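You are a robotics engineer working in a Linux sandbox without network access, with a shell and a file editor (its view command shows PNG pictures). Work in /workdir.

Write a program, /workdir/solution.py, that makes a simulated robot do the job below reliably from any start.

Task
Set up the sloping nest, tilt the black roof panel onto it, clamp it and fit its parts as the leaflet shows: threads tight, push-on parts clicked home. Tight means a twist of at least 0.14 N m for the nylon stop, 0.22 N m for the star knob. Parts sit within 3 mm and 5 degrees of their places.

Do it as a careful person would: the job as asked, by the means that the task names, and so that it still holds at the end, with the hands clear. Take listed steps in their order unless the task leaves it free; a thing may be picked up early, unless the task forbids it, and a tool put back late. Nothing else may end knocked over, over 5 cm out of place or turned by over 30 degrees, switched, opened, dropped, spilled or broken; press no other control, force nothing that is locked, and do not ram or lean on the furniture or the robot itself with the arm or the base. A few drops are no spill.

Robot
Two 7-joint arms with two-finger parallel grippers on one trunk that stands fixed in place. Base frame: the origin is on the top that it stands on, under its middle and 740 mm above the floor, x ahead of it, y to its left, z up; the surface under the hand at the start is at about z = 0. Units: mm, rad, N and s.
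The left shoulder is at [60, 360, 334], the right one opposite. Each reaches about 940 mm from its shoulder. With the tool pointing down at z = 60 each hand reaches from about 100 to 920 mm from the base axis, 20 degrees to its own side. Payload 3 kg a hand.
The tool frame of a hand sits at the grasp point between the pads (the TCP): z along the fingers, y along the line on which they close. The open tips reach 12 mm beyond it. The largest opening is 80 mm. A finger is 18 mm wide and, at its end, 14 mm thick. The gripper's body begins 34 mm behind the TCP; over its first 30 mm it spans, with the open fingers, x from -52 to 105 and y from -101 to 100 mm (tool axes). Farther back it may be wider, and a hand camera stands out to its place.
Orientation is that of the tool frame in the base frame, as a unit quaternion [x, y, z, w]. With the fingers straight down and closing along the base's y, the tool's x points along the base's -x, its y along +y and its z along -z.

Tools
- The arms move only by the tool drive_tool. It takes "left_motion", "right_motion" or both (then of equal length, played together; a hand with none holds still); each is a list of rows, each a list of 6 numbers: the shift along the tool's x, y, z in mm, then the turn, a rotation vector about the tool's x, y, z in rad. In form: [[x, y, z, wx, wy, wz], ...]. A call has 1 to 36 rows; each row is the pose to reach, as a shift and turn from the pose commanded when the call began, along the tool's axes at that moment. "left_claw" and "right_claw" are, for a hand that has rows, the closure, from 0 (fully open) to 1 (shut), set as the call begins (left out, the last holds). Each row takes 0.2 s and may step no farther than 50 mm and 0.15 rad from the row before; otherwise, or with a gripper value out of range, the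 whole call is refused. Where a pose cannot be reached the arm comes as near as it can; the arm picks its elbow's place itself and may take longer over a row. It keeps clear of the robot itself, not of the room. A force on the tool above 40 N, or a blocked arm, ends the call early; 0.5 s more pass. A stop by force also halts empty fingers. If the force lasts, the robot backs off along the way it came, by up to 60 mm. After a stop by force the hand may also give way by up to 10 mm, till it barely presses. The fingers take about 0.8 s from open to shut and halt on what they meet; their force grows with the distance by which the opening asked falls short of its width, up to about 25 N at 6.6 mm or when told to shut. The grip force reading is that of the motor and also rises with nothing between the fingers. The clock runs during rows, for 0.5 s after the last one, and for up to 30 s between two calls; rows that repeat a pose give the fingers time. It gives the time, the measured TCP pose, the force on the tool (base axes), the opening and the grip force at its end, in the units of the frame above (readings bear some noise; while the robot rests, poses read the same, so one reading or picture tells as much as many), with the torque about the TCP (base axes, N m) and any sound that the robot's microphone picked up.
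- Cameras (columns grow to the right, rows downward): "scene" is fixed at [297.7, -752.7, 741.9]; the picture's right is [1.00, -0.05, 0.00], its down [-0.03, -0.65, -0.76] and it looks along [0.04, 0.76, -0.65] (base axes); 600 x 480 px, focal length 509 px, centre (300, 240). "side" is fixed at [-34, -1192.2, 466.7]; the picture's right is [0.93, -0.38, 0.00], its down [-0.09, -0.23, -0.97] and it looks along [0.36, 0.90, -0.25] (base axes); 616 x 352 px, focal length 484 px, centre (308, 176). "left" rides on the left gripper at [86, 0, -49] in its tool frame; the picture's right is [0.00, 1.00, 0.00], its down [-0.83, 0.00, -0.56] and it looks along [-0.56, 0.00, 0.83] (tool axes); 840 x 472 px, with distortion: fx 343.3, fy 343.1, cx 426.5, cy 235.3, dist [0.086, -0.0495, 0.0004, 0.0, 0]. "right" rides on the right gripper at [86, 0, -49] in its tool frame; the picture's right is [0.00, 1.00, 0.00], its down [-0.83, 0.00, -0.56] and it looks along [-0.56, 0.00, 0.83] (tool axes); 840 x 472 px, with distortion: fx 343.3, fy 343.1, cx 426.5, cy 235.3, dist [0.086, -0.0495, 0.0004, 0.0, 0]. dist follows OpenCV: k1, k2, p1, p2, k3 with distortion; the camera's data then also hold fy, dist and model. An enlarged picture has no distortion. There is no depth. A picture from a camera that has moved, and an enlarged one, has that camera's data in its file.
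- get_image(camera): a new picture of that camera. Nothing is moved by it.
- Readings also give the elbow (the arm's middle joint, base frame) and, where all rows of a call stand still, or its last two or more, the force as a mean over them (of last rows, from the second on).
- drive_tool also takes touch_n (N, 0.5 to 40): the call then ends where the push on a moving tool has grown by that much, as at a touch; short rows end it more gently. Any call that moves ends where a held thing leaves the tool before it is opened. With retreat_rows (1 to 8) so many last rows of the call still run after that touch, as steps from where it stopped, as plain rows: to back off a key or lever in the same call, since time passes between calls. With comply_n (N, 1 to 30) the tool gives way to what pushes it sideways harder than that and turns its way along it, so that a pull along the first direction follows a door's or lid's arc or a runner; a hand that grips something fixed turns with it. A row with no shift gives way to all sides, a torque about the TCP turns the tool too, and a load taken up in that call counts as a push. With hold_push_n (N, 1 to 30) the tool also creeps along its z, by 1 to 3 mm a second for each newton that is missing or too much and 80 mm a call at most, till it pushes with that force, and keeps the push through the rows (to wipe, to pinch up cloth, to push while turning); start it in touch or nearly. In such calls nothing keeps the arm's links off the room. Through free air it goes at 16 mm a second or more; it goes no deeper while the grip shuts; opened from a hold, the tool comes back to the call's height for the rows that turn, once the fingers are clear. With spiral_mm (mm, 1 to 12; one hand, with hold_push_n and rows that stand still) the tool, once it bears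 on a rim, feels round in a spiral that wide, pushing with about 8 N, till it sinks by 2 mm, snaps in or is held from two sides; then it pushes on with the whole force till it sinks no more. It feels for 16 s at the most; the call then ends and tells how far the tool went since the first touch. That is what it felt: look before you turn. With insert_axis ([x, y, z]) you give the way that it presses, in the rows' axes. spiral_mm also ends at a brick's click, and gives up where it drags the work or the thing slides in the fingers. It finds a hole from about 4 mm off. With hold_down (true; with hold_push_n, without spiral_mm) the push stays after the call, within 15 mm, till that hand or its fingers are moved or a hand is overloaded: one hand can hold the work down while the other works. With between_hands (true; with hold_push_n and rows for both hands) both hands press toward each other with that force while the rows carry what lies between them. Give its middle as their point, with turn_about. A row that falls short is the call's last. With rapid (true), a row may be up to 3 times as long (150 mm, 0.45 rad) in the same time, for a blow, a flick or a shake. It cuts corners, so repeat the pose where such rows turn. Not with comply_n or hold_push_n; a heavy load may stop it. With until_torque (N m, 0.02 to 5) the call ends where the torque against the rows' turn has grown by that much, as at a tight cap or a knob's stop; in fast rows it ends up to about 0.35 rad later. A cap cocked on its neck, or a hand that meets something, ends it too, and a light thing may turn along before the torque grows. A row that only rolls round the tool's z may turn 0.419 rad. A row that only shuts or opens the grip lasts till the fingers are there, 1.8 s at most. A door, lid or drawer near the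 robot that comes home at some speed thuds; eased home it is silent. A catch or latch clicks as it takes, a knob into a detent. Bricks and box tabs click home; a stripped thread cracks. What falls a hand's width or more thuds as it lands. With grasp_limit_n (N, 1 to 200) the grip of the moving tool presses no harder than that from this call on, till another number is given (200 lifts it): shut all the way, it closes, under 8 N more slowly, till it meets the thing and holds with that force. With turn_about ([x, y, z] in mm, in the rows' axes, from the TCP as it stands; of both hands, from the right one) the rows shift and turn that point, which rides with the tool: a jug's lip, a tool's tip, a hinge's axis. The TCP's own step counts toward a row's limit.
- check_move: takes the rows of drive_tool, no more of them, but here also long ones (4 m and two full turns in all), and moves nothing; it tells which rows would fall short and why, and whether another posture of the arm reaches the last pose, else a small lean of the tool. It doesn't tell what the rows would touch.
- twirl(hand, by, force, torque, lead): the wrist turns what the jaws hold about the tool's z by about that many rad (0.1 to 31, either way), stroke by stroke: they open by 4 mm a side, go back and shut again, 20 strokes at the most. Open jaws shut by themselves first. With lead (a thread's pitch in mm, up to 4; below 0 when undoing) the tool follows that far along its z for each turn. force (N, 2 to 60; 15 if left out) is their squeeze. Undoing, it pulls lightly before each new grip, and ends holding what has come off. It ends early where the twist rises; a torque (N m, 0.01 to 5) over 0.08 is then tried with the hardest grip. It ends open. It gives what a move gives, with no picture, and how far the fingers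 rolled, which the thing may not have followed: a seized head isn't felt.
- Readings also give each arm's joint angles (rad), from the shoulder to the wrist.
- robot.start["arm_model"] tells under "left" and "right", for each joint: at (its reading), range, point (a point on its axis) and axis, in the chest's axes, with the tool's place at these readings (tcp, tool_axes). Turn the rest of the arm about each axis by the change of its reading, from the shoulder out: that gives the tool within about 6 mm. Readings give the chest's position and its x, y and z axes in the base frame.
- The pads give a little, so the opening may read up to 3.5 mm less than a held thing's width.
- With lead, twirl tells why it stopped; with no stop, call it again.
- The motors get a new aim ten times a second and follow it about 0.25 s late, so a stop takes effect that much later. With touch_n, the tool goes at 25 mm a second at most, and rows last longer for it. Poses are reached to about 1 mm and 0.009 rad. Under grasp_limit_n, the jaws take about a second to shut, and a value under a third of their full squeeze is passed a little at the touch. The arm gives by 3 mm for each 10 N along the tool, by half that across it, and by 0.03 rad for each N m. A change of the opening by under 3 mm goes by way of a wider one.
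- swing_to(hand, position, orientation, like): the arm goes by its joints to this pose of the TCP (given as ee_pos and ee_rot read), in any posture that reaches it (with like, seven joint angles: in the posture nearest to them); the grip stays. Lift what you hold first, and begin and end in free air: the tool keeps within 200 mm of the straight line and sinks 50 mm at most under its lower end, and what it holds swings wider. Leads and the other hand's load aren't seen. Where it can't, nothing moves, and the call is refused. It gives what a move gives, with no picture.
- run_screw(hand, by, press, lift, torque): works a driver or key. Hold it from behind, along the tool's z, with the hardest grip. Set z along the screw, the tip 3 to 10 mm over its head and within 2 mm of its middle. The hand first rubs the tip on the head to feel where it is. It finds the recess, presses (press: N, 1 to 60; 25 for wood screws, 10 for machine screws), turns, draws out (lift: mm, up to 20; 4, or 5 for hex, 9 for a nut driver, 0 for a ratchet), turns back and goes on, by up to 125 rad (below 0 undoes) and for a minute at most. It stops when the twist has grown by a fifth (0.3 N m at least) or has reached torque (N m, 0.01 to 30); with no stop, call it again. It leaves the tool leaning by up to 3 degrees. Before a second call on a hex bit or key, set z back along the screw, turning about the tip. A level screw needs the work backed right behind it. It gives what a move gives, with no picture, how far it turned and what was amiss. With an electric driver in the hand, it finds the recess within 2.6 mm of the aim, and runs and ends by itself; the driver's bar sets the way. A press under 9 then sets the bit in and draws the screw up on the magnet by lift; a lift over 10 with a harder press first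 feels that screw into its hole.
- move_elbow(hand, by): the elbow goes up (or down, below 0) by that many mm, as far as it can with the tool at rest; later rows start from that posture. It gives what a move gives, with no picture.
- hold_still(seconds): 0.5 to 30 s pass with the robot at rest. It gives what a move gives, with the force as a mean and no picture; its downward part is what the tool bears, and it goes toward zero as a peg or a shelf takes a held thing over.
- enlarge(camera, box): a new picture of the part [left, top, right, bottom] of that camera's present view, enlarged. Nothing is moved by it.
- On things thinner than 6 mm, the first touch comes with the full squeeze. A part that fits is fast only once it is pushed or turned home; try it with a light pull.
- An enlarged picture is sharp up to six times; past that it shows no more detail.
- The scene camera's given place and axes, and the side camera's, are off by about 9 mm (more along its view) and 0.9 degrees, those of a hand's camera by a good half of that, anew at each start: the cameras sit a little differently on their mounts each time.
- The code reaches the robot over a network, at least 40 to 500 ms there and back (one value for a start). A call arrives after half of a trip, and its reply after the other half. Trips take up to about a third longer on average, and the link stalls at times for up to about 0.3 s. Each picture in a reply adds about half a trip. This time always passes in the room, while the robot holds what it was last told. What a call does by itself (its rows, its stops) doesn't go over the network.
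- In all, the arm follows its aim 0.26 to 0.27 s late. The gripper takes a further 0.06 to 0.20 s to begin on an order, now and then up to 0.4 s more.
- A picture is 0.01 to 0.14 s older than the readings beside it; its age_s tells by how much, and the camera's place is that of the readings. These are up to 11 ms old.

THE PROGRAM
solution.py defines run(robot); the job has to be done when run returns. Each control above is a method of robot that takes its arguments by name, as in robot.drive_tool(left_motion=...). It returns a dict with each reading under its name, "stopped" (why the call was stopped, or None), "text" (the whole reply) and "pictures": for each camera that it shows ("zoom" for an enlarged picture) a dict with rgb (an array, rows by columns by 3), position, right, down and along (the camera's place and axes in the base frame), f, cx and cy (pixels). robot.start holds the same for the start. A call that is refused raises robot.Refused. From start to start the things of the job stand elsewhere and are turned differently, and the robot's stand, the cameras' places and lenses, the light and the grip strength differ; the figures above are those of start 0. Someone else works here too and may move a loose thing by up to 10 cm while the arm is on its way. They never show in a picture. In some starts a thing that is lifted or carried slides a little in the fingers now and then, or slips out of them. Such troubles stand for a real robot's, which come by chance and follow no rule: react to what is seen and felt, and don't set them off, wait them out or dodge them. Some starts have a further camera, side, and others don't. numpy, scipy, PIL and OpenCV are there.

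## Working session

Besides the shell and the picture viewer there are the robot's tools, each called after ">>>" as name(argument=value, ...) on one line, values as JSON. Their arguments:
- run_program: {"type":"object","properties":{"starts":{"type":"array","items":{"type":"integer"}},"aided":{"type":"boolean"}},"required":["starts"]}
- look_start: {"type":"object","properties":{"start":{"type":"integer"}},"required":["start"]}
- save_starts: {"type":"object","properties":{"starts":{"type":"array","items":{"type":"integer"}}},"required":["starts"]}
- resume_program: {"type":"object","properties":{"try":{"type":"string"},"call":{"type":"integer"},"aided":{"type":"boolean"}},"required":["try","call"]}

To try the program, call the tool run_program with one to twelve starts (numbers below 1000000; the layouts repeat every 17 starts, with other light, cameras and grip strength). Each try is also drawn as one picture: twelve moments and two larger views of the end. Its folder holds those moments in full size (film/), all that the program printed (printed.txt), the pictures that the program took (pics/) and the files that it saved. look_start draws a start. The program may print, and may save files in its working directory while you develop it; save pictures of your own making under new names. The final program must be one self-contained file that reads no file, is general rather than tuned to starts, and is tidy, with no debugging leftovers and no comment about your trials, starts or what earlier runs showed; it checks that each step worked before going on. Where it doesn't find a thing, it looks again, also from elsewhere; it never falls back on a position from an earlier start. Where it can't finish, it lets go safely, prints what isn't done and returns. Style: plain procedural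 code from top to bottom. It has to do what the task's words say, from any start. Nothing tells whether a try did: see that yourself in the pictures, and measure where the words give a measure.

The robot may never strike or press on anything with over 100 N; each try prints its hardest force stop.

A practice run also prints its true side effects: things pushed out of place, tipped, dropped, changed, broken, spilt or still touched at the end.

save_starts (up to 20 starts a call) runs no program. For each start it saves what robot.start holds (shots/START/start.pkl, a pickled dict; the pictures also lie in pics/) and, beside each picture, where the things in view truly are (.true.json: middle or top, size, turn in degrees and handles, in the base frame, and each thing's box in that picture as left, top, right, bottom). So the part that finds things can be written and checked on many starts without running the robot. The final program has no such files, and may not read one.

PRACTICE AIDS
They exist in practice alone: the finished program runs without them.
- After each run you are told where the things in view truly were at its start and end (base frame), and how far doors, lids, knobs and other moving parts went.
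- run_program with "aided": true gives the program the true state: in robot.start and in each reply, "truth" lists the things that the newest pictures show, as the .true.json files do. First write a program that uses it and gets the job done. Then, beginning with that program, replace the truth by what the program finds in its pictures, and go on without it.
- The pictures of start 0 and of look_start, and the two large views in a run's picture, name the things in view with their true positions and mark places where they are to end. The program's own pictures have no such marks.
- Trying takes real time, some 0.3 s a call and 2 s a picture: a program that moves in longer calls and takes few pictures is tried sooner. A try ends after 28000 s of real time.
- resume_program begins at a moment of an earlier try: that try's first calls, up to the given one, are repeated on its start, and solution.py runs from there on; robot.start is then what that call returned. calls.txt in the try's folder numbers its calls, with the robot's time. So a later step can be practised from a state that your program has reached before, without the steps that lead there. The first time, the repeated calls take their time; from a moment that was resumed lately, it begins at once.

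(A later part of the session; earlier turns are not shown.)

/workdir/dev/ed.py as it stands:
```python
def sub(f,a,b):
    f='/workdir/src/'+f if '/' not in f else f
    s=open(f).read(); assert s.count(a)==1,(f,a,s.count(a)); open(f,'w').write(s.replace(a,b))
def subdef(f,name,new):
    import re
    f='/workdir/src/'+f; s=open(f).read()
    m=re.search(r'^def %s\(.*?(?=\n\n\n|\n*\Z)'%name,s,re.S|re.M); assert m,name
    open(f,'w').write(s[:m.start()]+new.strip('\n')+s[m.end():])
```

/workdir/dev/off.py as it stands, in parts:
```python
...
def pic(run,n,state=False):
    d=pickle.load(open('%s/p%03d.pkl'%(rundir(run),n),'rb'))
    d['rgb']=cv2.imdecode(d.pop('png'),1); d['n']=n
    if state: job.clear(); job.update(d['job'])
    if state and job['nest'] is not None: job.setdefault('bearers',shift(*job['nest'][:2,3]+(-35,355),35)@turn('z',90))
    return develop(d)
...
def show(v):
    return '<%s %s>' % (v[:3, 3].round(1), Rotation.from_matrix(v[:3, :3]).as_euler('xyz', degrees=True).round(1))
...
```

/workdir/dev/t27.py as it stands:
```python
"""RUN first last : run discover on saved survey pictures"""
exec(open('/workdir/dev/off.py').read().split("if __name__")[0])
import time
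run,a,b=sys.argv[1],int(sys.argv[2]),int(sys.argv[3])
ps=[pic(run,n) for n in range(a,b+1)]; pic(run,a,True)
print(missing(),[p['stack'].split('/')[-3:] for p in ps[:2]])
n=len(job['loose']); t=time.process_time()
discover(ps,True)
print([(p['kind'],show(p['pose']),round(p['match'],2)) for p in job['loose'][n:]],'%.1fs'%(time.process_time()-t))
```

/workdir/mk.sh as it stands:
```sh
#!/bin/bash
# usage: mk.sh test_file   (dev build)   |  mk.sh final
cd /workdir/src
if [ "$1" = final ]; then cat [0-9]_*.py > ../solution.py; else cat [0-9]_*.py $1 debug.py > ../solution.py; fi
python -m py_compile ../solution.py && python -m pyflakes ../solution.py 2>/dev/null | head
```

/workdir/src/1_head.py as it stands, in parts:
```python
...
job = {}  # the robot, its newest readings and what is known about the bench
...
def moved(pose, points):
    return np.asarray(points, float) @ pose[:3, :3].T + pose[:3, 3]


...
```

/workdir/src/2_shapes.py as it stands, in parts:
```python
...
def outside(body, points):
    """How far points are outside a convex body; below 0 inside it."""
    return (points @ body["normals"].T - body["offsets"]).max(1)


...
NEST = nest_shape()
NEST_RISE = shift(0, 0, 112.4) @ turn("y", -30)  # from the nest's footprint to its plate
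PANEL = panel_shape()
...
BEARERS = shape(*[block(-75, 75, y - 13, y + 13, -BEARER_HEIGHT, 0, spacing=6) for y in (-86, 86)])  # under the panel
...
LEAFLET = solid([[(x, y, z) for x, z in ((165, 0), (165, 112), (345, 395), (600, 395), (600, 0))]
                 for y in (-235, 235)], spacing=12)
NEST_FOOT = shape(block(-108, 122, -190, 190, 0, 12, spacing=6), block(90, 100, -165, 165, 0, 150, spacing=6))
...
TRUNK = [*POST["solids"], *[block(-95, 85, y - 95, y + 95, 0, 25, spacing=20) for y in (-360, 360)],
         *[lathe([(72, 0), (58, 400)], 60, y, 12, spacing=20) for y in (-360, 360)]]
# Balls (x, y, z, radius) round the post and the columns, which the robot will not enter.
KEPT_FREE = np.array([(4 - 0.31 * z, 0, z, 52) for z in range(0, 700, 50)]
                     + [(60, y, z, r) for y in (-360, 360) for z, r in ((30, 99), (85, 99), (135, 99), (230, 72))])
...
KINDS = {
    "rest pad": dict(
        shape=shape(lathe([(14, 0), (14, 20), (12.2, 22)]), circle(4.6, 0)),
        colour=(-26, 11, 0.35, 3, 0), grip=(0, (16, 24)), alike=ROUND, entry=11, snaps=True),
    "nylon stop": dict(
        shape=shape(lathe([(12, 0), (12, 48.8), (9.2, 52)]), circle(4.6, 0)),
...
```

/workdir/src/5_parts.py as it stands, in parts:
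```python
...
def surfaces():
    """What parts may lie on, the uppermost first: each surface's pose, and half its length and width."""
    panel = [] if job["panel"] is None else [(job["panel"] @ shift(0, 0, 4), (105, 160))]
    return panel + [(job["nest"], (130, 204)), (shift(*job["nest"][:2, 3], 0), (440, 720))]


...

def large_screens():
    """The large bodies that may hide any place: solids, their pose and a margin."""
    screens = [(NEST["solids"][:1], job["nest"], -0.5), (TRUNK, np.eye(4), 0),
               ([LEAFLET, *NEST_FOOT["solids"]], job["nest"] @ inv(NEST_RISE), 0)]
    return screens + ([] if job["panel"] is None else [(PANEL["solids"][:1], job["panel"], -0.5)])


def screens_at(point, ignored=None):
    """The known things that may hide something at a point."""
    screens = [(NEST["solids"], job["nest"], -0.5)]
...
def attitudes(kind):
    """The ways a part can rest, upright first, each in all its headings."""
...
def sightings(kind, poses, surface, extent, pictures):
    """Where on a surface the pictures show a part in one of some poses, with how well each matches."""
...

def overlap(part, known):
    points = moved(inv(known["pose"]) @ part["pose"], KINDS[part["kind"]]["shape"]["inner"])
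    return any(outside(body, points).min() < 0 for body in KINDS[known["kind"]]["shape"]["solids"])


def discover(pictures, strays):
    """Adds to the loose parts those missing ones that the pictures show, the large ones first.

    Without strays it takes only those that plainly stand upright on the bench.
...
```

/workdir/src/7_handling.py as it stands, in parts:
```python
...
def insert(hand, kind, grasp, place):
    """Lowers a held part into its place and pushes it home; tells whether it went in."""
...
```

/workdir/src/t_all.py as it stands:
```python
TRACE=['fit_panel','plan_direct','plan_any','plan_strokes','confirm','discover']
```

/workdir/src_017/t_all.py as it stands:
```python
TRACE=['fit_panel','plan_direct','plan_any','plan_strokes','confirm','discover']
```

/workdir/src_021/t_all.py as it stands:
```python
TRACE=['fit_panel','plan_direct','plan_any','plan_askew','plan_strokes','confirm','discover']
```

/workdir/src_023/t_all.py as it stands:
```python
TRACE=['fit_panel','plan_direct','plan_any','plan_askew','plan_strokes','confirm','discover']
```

```bash
cd /workdir && python dev/t27.py 025_start213 126 127;  python dev/t27.py 025_start213 188 189; python dev/t27.py 025_start209 54 55; python dev/off.py 025_start213 2 0.8 126 127 188 189; cp v/a.png v/b.png; python dev/off.py 025_start209 2 0.8 53 54 55 56
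```

```text
['star knob'] [['survey', 'look_down', 'look'], ['survey', 'look_down', 'look']]
[('star knob', '<[172.7 -95.8   8.1] [ 45.7  51.1 -67.1]>', np.float64(0.58))] 1.7s
['rail slider'] [['survey', 'look_down', 'look'], ['survey', 'look_down', 'look']]
[('rail slider', '<[ 402.7 -378.1   25.9] [114.   -0.  -28.7]>', np.float64(0.6))] 10.9s
['rest pad'] [['survey', 'look_down', 'look'], ['survey', 'look_down', 'look']]
[] 0.8s
```

View /workdir/v/a.png

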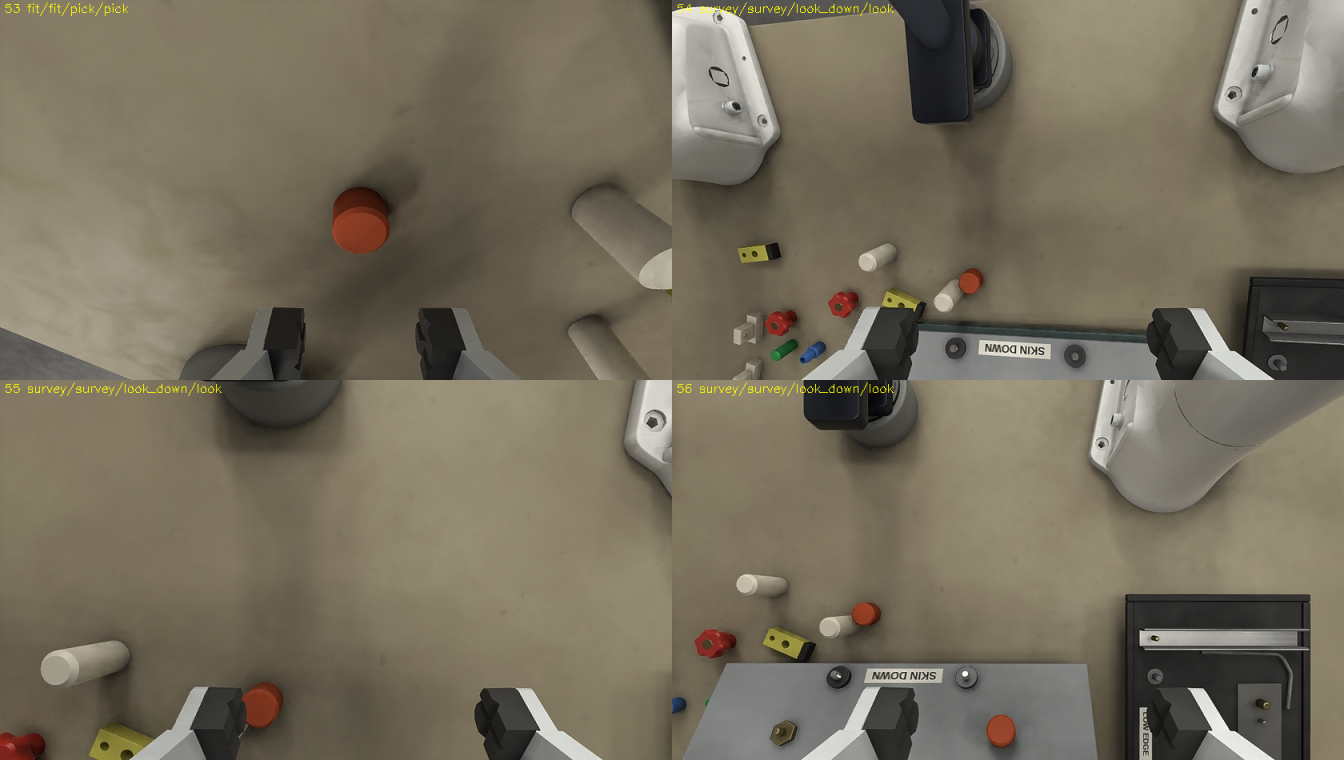

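```bash
cd /workdir && cat > /tmp/a.py <<'EOF'
exec(open('/workdir/dev/off.py').read().split("if __name__")[0])
ps=[pic('025_start209',n) for n in (54,55,56)]; pic('025_start209',54,True)
for p in job['loose']: print(p['kind'],show(p['pose']))
for poses in attitudes('rest pad'):
    for f in sightings('rest pad',poses,*surfaces()[-1],ps):
        print(show(f['pose']),f['match'],[k['kind'] for k in job['loose'] if overlap(f,k)])
EOF
python /tmp/a.py
```

```text
motor <[ 530.2 -227.     0.1] [-0.   0.  -3.3]>
control box <[ 510.2 -385.3    0.1] [  0.    0.  159.2]>
star knob <[ 294.6 -191.1    0.1] [  0.   -0.  -13.5]>
star knob <[ 328.  -296.     0.1] [-0. -0. 50.]>
nylon stop <[ 224.8 -127.9    0.1] [-0.   0.   9.8]>
nylon stop <[269.4 -29.4   0.1] [ 0.   0.  -2.7]>
clamp bar <[ 228.  -325.6    0.1] [   0.   -0. -174.]>
clamp bar <[ 296.2 -109.5    0.1] [  0.    0.  156.8]>
drain spout <[ 452.1 -207.9    0.1] [0.  0.  0.3]>
drain spout <[ 374.7 -254.6    0.1] [0.  0.  3.1]>
rail buffer <[ 364.  -183.1    0.1] [ 0.  -0.  10.9]>
rail buffer <[ 372.7 -300.2    0.1] [0.  0.  7.4]>
rail slider <[ 424.9 -375.6   -0. ] [-0.   0.  68.6]>
rail slider <[ 345.3 -355.2   -0. ] [ 0.   0.  76.4]>
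<[260.  -11.3   0.1] [-0.  -0.  -4.3]> 0.6522388912136403 ['nylon stop']
<[259.5 -10.7  22. ] [180.  -0.   6.]> 0.6372703486430191 ['nylon stop']
```

```bash
cd /workdir && grep -n "842\." runs/025_start214/log.txt | head -5 | cut -c1-330; grep -n "REFUSED" runs/025_start214/log.txt | cut -c1-260 | head -12; grep "PIC" runs/025_start214/log.txt | tail -40 | cut -c1-60 | tr '\n' ';'
```

```text
257:223 442.4 fit/set_down/travel/drive r {'touch_n': 10} [-317.3  123.7  842. ] F [ 0.5 -0.1  0. ] M [ 0.01 -0.01 -0.01] w 21.9 22.2 ["right hand out of reach, approached as far as the arm can: row 3 (row 3: the arm would meet the robot's body; "]
259:224 443.9 set_down/travel/swing/swing_once r  [-317.2  123.7  842. ] F [ 0.4 -0.5  0.6] M [-0.01  0.   -0.01] w 21.9 22.2 ["right hand out of reach, approached as far as the arm can: row 1 (row 1: the arm would meet the robot's body; "]
260:225 444.9 fit/set_down/travel/drive r {'touch_n': 10} [-317.2  123.7  842. ] F [-0.1  0.   0.5] M [-0.    0.    0.04] w 21.9 22.3 ["right hand out of reach, approached as far as the arm can: row 1 (row 1: the arm would meet the robot's body; "]
262:226 446.4 set_down/travel/swing/swing_once r  [-317.2  123.7  842. ] F [-0.9 -0.4  0.2] M [-0.04  0.03  0.01] w 21.9 22.0 ["right hand out of reach, approached as far as the arm can: row 1 (row 1: the arm would meet the robot's body; "]
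263:227 447.4 fit/set_down/travel/drive r {'touch_n': 10} [-317.2  123.7  842. ] F [-0.8 -0.5 -1.2] M [0.01 0.02 0.01] w 21.9 22.3 ["right hand out of reach, approached as far as the arm can: row 1 (row 1: the arm would meet the robot's body; "]
236:206 pick/travel/swing/swing_once swing_to REFUSED it found no way there; nothing moved [-119.39   48.53  874.01] [ 1.76 -0.63  0.06  1.95  1.7   0.68 -0.38]
255:222 set_down/travel/swing/swing_once swing_to REFUSED it found no way there; nothing moved [-11.37 232.31 836.11] [ 1.45 -0.16  0.39  1.56  1.6  -0.14  0.24]
258:224 set_down/travel/swing/swing_once swing_to REFUSED it found no way there; nothing moved [133.91 263.41 793.78] [ 0.76 -0.2   0.6   1.6   0.38  0.52  1.25]
261:226 set_down/travel/swing/swing_once swing_to REFUSED it found no way there; nothing moved [-132.72  194.9   908.8 ] [ 0.97 -0.26  0.83  1.48  1.3   0.21  0.68]
266:229 set_down/travel/swing/swing_once swing_to REFUSED it found no way there; nothing moved [-168.85   63.77 1044.58] [ 1.18 -0.31  0.75  1.31  1.14  0.04  0.72]
269:231 set_down/travel/swing/swing_once swing_to REFUSED it found no way there; nothing moved [112.21 220.83 900.35] [ 0.97 -0.18  0.58  1.52  1.24 -0.05  0.6 ]
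272:233 set_down/travel/swing/swing_once swing_to REFUSED it found no way there; nothing moved [ 16.4  216.12 875.09] [ 1.   -0.3   0.54  1.62  0.96  0.33  0.55]
277:236 set_down/travel/swing/swing_once swing_to REFUSED it found no way there; nothing moved [-33.85 229.08 875.36] [ 1.2  -0.2   0.56  1.6   0.94  0.03  0.24]
280:238 set_down/travel/swing/swing_once swing_to REFUSED it found no way there; nothing moved [-101.63  309.74  830.08] [1.07 0.09 0.84 1.37 1.   0.22 0.29]
283:240 set_down/travel/swing/swing_once swing_to REFUSED it found no way there; nothing moved [-94.89 215.56 900.64] [ 1.12 -0.19  0.72  1.54  0.84 -0.01  0.3 ]
288:243 set_down/travel/swing/swing_once swing_to REFUSED it found no way there; nothing moved [-108.48  199.08  872.43] [ 1.   -0.33  0.74  1.63  0.9   0.22 -0.06]
291:245 set_down/travel/swing/swing_once swing_to REFUSED it found no way there; nothing moved [-176.81  199.01  859.92] [ 1.21 -0.21  0.77  1.59  1.08  0.02  0.16]
2434 PIC 429 survey/survey/look_down/look;2437 PIC 430 survey/survey/look_down/look;2443 PIC 431 survey/survey/look_down/look;2446 PIC 432 survey/survey/look_down/look;2449 PIC 433 survey/survey/look_down/look;2455 PIC 434 survey/survey/look_down/look;2458 PIC 435 survey/survey/look_down/look;2467 PIC 436 survey/survey/look_down/look;2470 PIC 437 survey/survey/look_down/look;2473 PIC 438 survey/survey/look_down/look;2479 PIC 439 survey/survey/look_down/look;2482 PIC 440 survey/survey/look_down/look;2485 PIC 441 survey/survey/look_down/look;2488 PIC 442 survey/survey/look_down/look;2494 PIC 443 survey/survey/look_down/look;2497 PIC 444 survey/survey/look_down/look;2504 PIC 445 fit/fit/pick/pick;2507 PIC 446 survey/survey/look_down/look;2510 PIC 447 survey/survey/look_down/look;2513 PIC 448 survey/survey/look_down/look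;2516 PIC 449 survey/survey/look_down/look;2522 PIC 450 survey/survey/look_down/look;2525 PIC 451 survey/survey/look_down/look;2528 PIC 452 survey/survey/look_down/look;2534 PIC 453 survey/survey/look_down/look;2537 PIC 454 survey/survey/look_down/look;2546 PIC 455 survey/survey/look_down/look;2549 PIC 456 survey/survey/look_down/look;2552 PIC 457 survey/survey/look_down/look;2558 PIC 458 survey/survey/look_down/look;2561 PIC 459 survey/survey/look_down/look;2564 PIC 460 survey/survey/look_down/look;2567 PIC 461 survey/survey/look_down/look;2573 PIC 462 survey/survey/look_down/look;2576 PIC 463 survey/survey/look_down/look;2584 PIC 464 fit/fit/pick/pick;2593 PIC 465 fit/fit/fasten/in_hand;2602 PIC 466 build/fit/fit;2605 PIC 467 build/nest_views/look_down/look;2608 PIC 468 build/nest_views/look_down/look;
```

View /workdir/start0/pics/000_side.png

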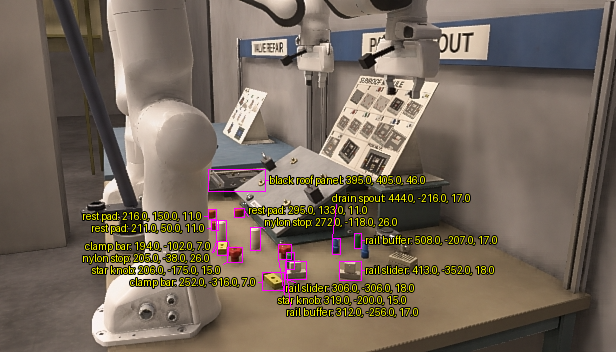

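```bash
cd /workdir && python - <<'EOF'
import sys; sys.path.insert(0,'/workdir/dev')
from ed import *
sub('2_shapes.py','''[(4 - 0.31 * z, 0, z, 52) for z in range(0, 700, 50)]''','''[(4 - 0.31 * z, 0, z, 52 if z < 700 else 120) for z in range(0, 1300, 50)]''')
subdef('5_parts.py','large_screens','''
def large_screens():
    """The large bodies that may hide any place: solids, their pose and a margin."""
    screens = [(NEST["solids"][:1], job["nest"], -0.5), (TRUNK, np.eye(4), 0),
               ([LEAFLET, *NEST_FOOT["solids"]], job["nest"] @ inv(NEST_RISE), 0)]
    if job["panel"] is not None:
        screens += [(PANEL["solids"][:1], job["panel"], -0.5), (BEARERS["solids"], job["bearers"], 2)]
    return screens
''')
subdef('5_parts.py','overlap','''
def overlap(part, known):
    """Whether a part would lie in a known one; if their colours differ, it may have nudged that one a little."""
    spec, known_spec = KINDS[part["kind"]], KINDS[known["kind"]]
    points = moved(inv(known["pose"]) @ part["pose"], spec["shape"]["inner"])
    depth = 0 if spec["colour"] == known_spec["colour"] else 5
    return any(outside(body, points).min() < -depth for body in known_spec["shape"]["solids"])
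''')
EOF
python dev/t27.py 025_start209 54 55; grep -E "PIC|discover" runs/025_start214/log.txt | awk '/PIC 404/,/PIC 428/' | cut -c1-60 | tr '\n' ';'; ls dev
```

```text
['rest pad'] [['survey', 'look_down', 'look'], ['survey', 'look_down', 'look']]
[('rest pad', '<[259.9 -11.2   0.1] [-0.  -0.   7.5]>', np.float64(0.69))] 0.9s
2305 PIC 404 fit/fit/pick/pick;2315 PIC 405 fit/fit/fasten/in_hand;2323 PIC 406 build/fit/fit;2330 PIC 407 fit/fit/pick/pick;2344 PIC 408 survey/survey/look_down/look;2348 PIC 409 survey/survey/look_down/look;2354 PIC 410 survey/survey/look_down/look;2357 PIC 411 survey/survey/look_down/look;2363 PIC 412 survey/survey/look_down/look;2366 PIC 413 survey/survey/look_down/look;2369 PIC 414 survey/survey/look_down/look;2375 PIC 415 survey/survey/look_down/look;2378 PIC 416 survey/survey/look_down/look;2387 PIC 417 survey/survey/look_down/look;2390 PIC 418 survey/survey/look_down/look;2393 PIC 419 survey/survey/look_down/look;2399 PIC 420 survey/survey/look_down/look;2402 PIC 421 survey/survey/look_down/look;2405 PIC 422 survey/survey/look_down/look;2408 PIC 423 survey/survey/look_down/look;2414 PIC 424 survey/survey/look_down/look;2417 PIC 425 survey/survey/look_down/look;2424 PIC 426 fit/fit/pick/pick;2427 PIC 427 survey/survey/look_down/look;2430 PIC 428 survey/survey/look_down/look;dims.py
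dims2.py
dims3.py
ed.py
ev.py
ev2.sh
exp.py
he.py
job1.pkl
job11.pkl
job14.pkl
job2.pkl
job3.pkl
job5.pkl
job7.pkl
job8.pkl
kin.py
lg.sh
lib0.py
mont.py
off.py
panfit.py
sfm.pkl
sfm.py
t1.py
t10.py
t11.py
t12.py
t13.py
t14.py
t15.py
t16.py
t17.py
t18.py
t19.py
t2.py
t20.py
t21.py
t22.py
t23.py
t24.py
t25.py
t26.py
t27.py
t3.py
t4.py
t5.py
t6.py
t6k.py
t7.py
t8.py
t9.py
tri.py
vis.py
```

```bash
cd /workdir && (timeout 500 python dev/t27.py 025_start214 408 425); python dev/off.py 025_start214 3 0.55 408 414 419 425 424 422; grep -i "motor" runs/025_start214/printed.txt | head
```

```text
['rest pad', 'motor'] [['survey', 'look_down', 'look'], ['survey', 'look_down', 'look']]
[('motor', '<[ 735.3 -335.    32.2] [180.   -0.  179.5]>', np.float64(0.69))] 167.5s
drop motor
pick failed motor
pick failed motor
pick failed motor
GAVE UP a motor lies where no hand can take it
```

View /workdir/v/a.png

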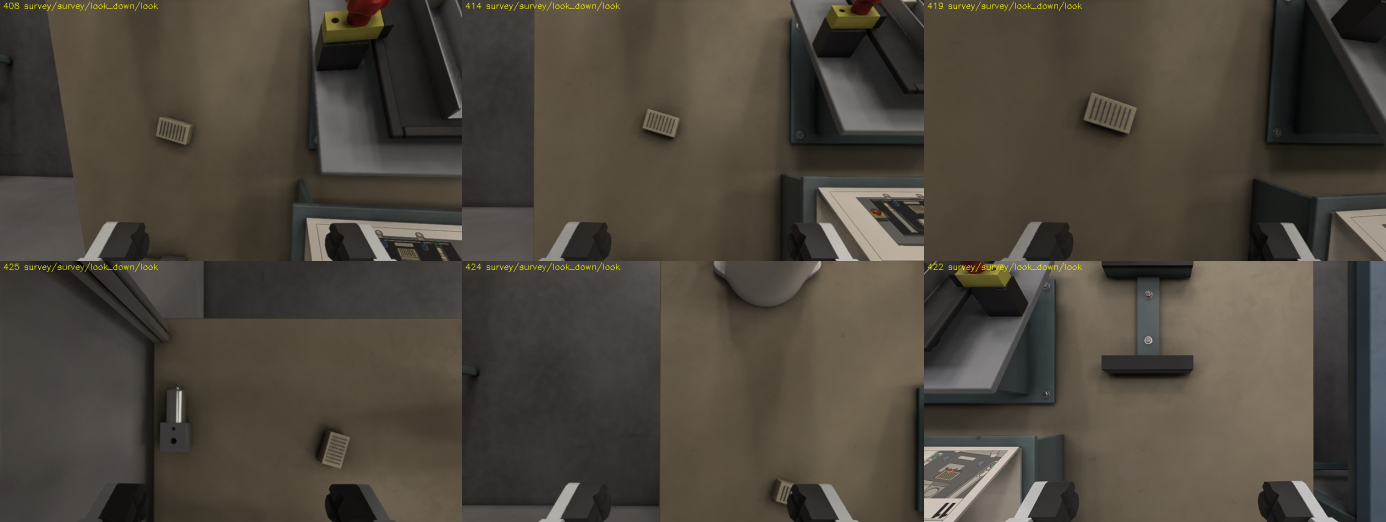

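```bash
cd /workdir && sed -n 1,200p dev/t6.py | tail -30; (timeout 550 python dev/t6.py 1 7 14 0 > /tmp/o1.txt 2>&1 &) ; timeout 550 python dev/t6.py 4 12 3 9 > /tmp/o2.txt 2>&1; sleep 20; cat /tmp/o1.txt /tmp/o2.txt | cut -c1-700
```

```text
for s in map(int,sys.argv[1:]):
    world(s)
    out=[]; t0=time.time()
    for steps in (NEST_STEPS,CLAMP_STEPS,PANEL_STEPS):
        if steps is CLAMP_STEPS: job['panel']=job['nest']@PANEL_PLACE
        for kind,place in steps:
            place=(job['panel'] if steps is PANEL_STEPS else job['nest'])@place
            txt=kind.split()[-1][:3]+':'
            for k in range(3):
                parts=[p for p in job['loose'] if p['kind']==kind]
                if not parts: break
                plan=plan_pick(parts,place); direct=plan and plan['direct']
                if not plan: txt+='NOPICK%s'%parts[0]['pose'][:2,3].round(); forget(parts[0]); break
                part,hand,grasp,q=(plan[k] for k in ('part','hand','grasp','posture'))
                txt+=go(hand,q,part['pose']@grasp,plan['width']); forget(part)
                txt+=hand[0].upper()+('%.0f'%lean(grasp,DOWN) if lean(grasp,DOWN)>1 else '')+('(%.0f)'%plan['cost'] if plan['cost']>7 else '')+('f' if abs(q[4])>2 else '')
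                if direct:
                    pl=[place@turn('z',a) for a in KINDS[kind]['alike']]; qs,c=placing(hand,kind,pl,[grasp]*len(pl)); i=c.argmin()
                    txt+=go(hand,qs[i],pl[i]@grasp,30,load_of(kind,grasp))
                    if 'torque' in KINDS[kind]:
                        y=np.degrees(np.arctan2(-grasp[1,1],-grasp[0,1])); st=plan_strokes(hand,kind,pl[i]@turn('z',y)@shift(0,0,5)); txt+=('[%d,%d]'%st if st else '')+'q%.2f'%qs[i][5]
                    break
                rest=plan_rest(hand,kind,grasp,place)
                if not rest: txt+='NOREST'; break
                txt+=go(hand,rest[2],rest[1],30,load_of(kind,grasp))
                txt+=">%s"%rest[0]["pose"][:2,3].round().astype(int); job["loose"].append(rest[0])
            else: txt+='FAIL'
            if 'torque' in KINDS[kind] or not re.fullmatch(r'...:([LR]\d*)?',txt): out.append(txt)
            job['fitted'].append(dict(kind=kind,pose=place))
    print(s,job['nest'][:2,3].round(),' '.join(out),'%.0fs'%(time.time()-t0),flush=True)
1 [380. 200.] pad:L13(8)f~6/3s>[ 620 -140]R pad:R2>[ 620 -140]R sto:R15[0,60]q0.72 sto:Rq0.61 bar:L30(9) kno:R15q0.65 kno:Lq0.53 buf:~4/0sR30 spo:~4/1sR38>[ 320 -140]R15 110s
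7 [380. 200.] pad:R11>[ 500 -220]L pad:R35(8)>[ 500 -220]R pad:L15(10)f~4/0s>[ 500 -220]R sto:R15[0,60]q0.72 sto:Rq0.61 kno:R30q0.80 kno:L15(7)q0.88 spo:R30f 134s
4 [380. 100.] sto:Rq0.65 sto:Lq0.48 bar:R30(8) bar:L2>[160  21]R kno:R30q1.37 kno:Lq0.62 51s
12 [430. 100.] sto:R15q0.49 sto:R38>[200  60]Rq0.49 bar:L(9) kno:Rq0.85 kno:Lq0.58 buf:R30f spo:R30~4/1s 77s
3 [430. 150.] sto:Rq0.64 sto:Rq0.53 bar:R15(7) bar:R41>[179 -40]L kno:Rq0.94 kno:Lq0.52 buf:R30f spo:R30(9)~4/1s 60s
9 [380. 100.] pad:R19>[ 480 -220]R sto:Rq0.66 sto:R30q1.14 bar:R15f kno:R15fq0.46 kno:Lq0.62 spo:R37>[ 400 -260]R 82s
```

```bash
cd /workdir && sleep 100; cat /tmp/o1.txt | tail -2; pkill -f dev/t6.py; ./mk.sh t_all.py && cp -r src src_026 && df -h /workdir | tail -1; du -sh runs
```

```text
14 [380. 200.] pad:R30(8) pad:L(11)f>[440 -80]R sto:R15[0,60]q0.72 sto:Rq0.61 bar:R(9) kno:R15q0.61 kno:Lq0.53 buf:R30~4/1s 92s
0 [430.  50.] sto:Rq0.56 sto:Lq0.47 bar:R15f bar:L1>[181  40]R kno:R30q1.29 kno:L15q1.00 51s
/dev/vda        252G  5.8G   76G   8% /
4.3G	runs
```

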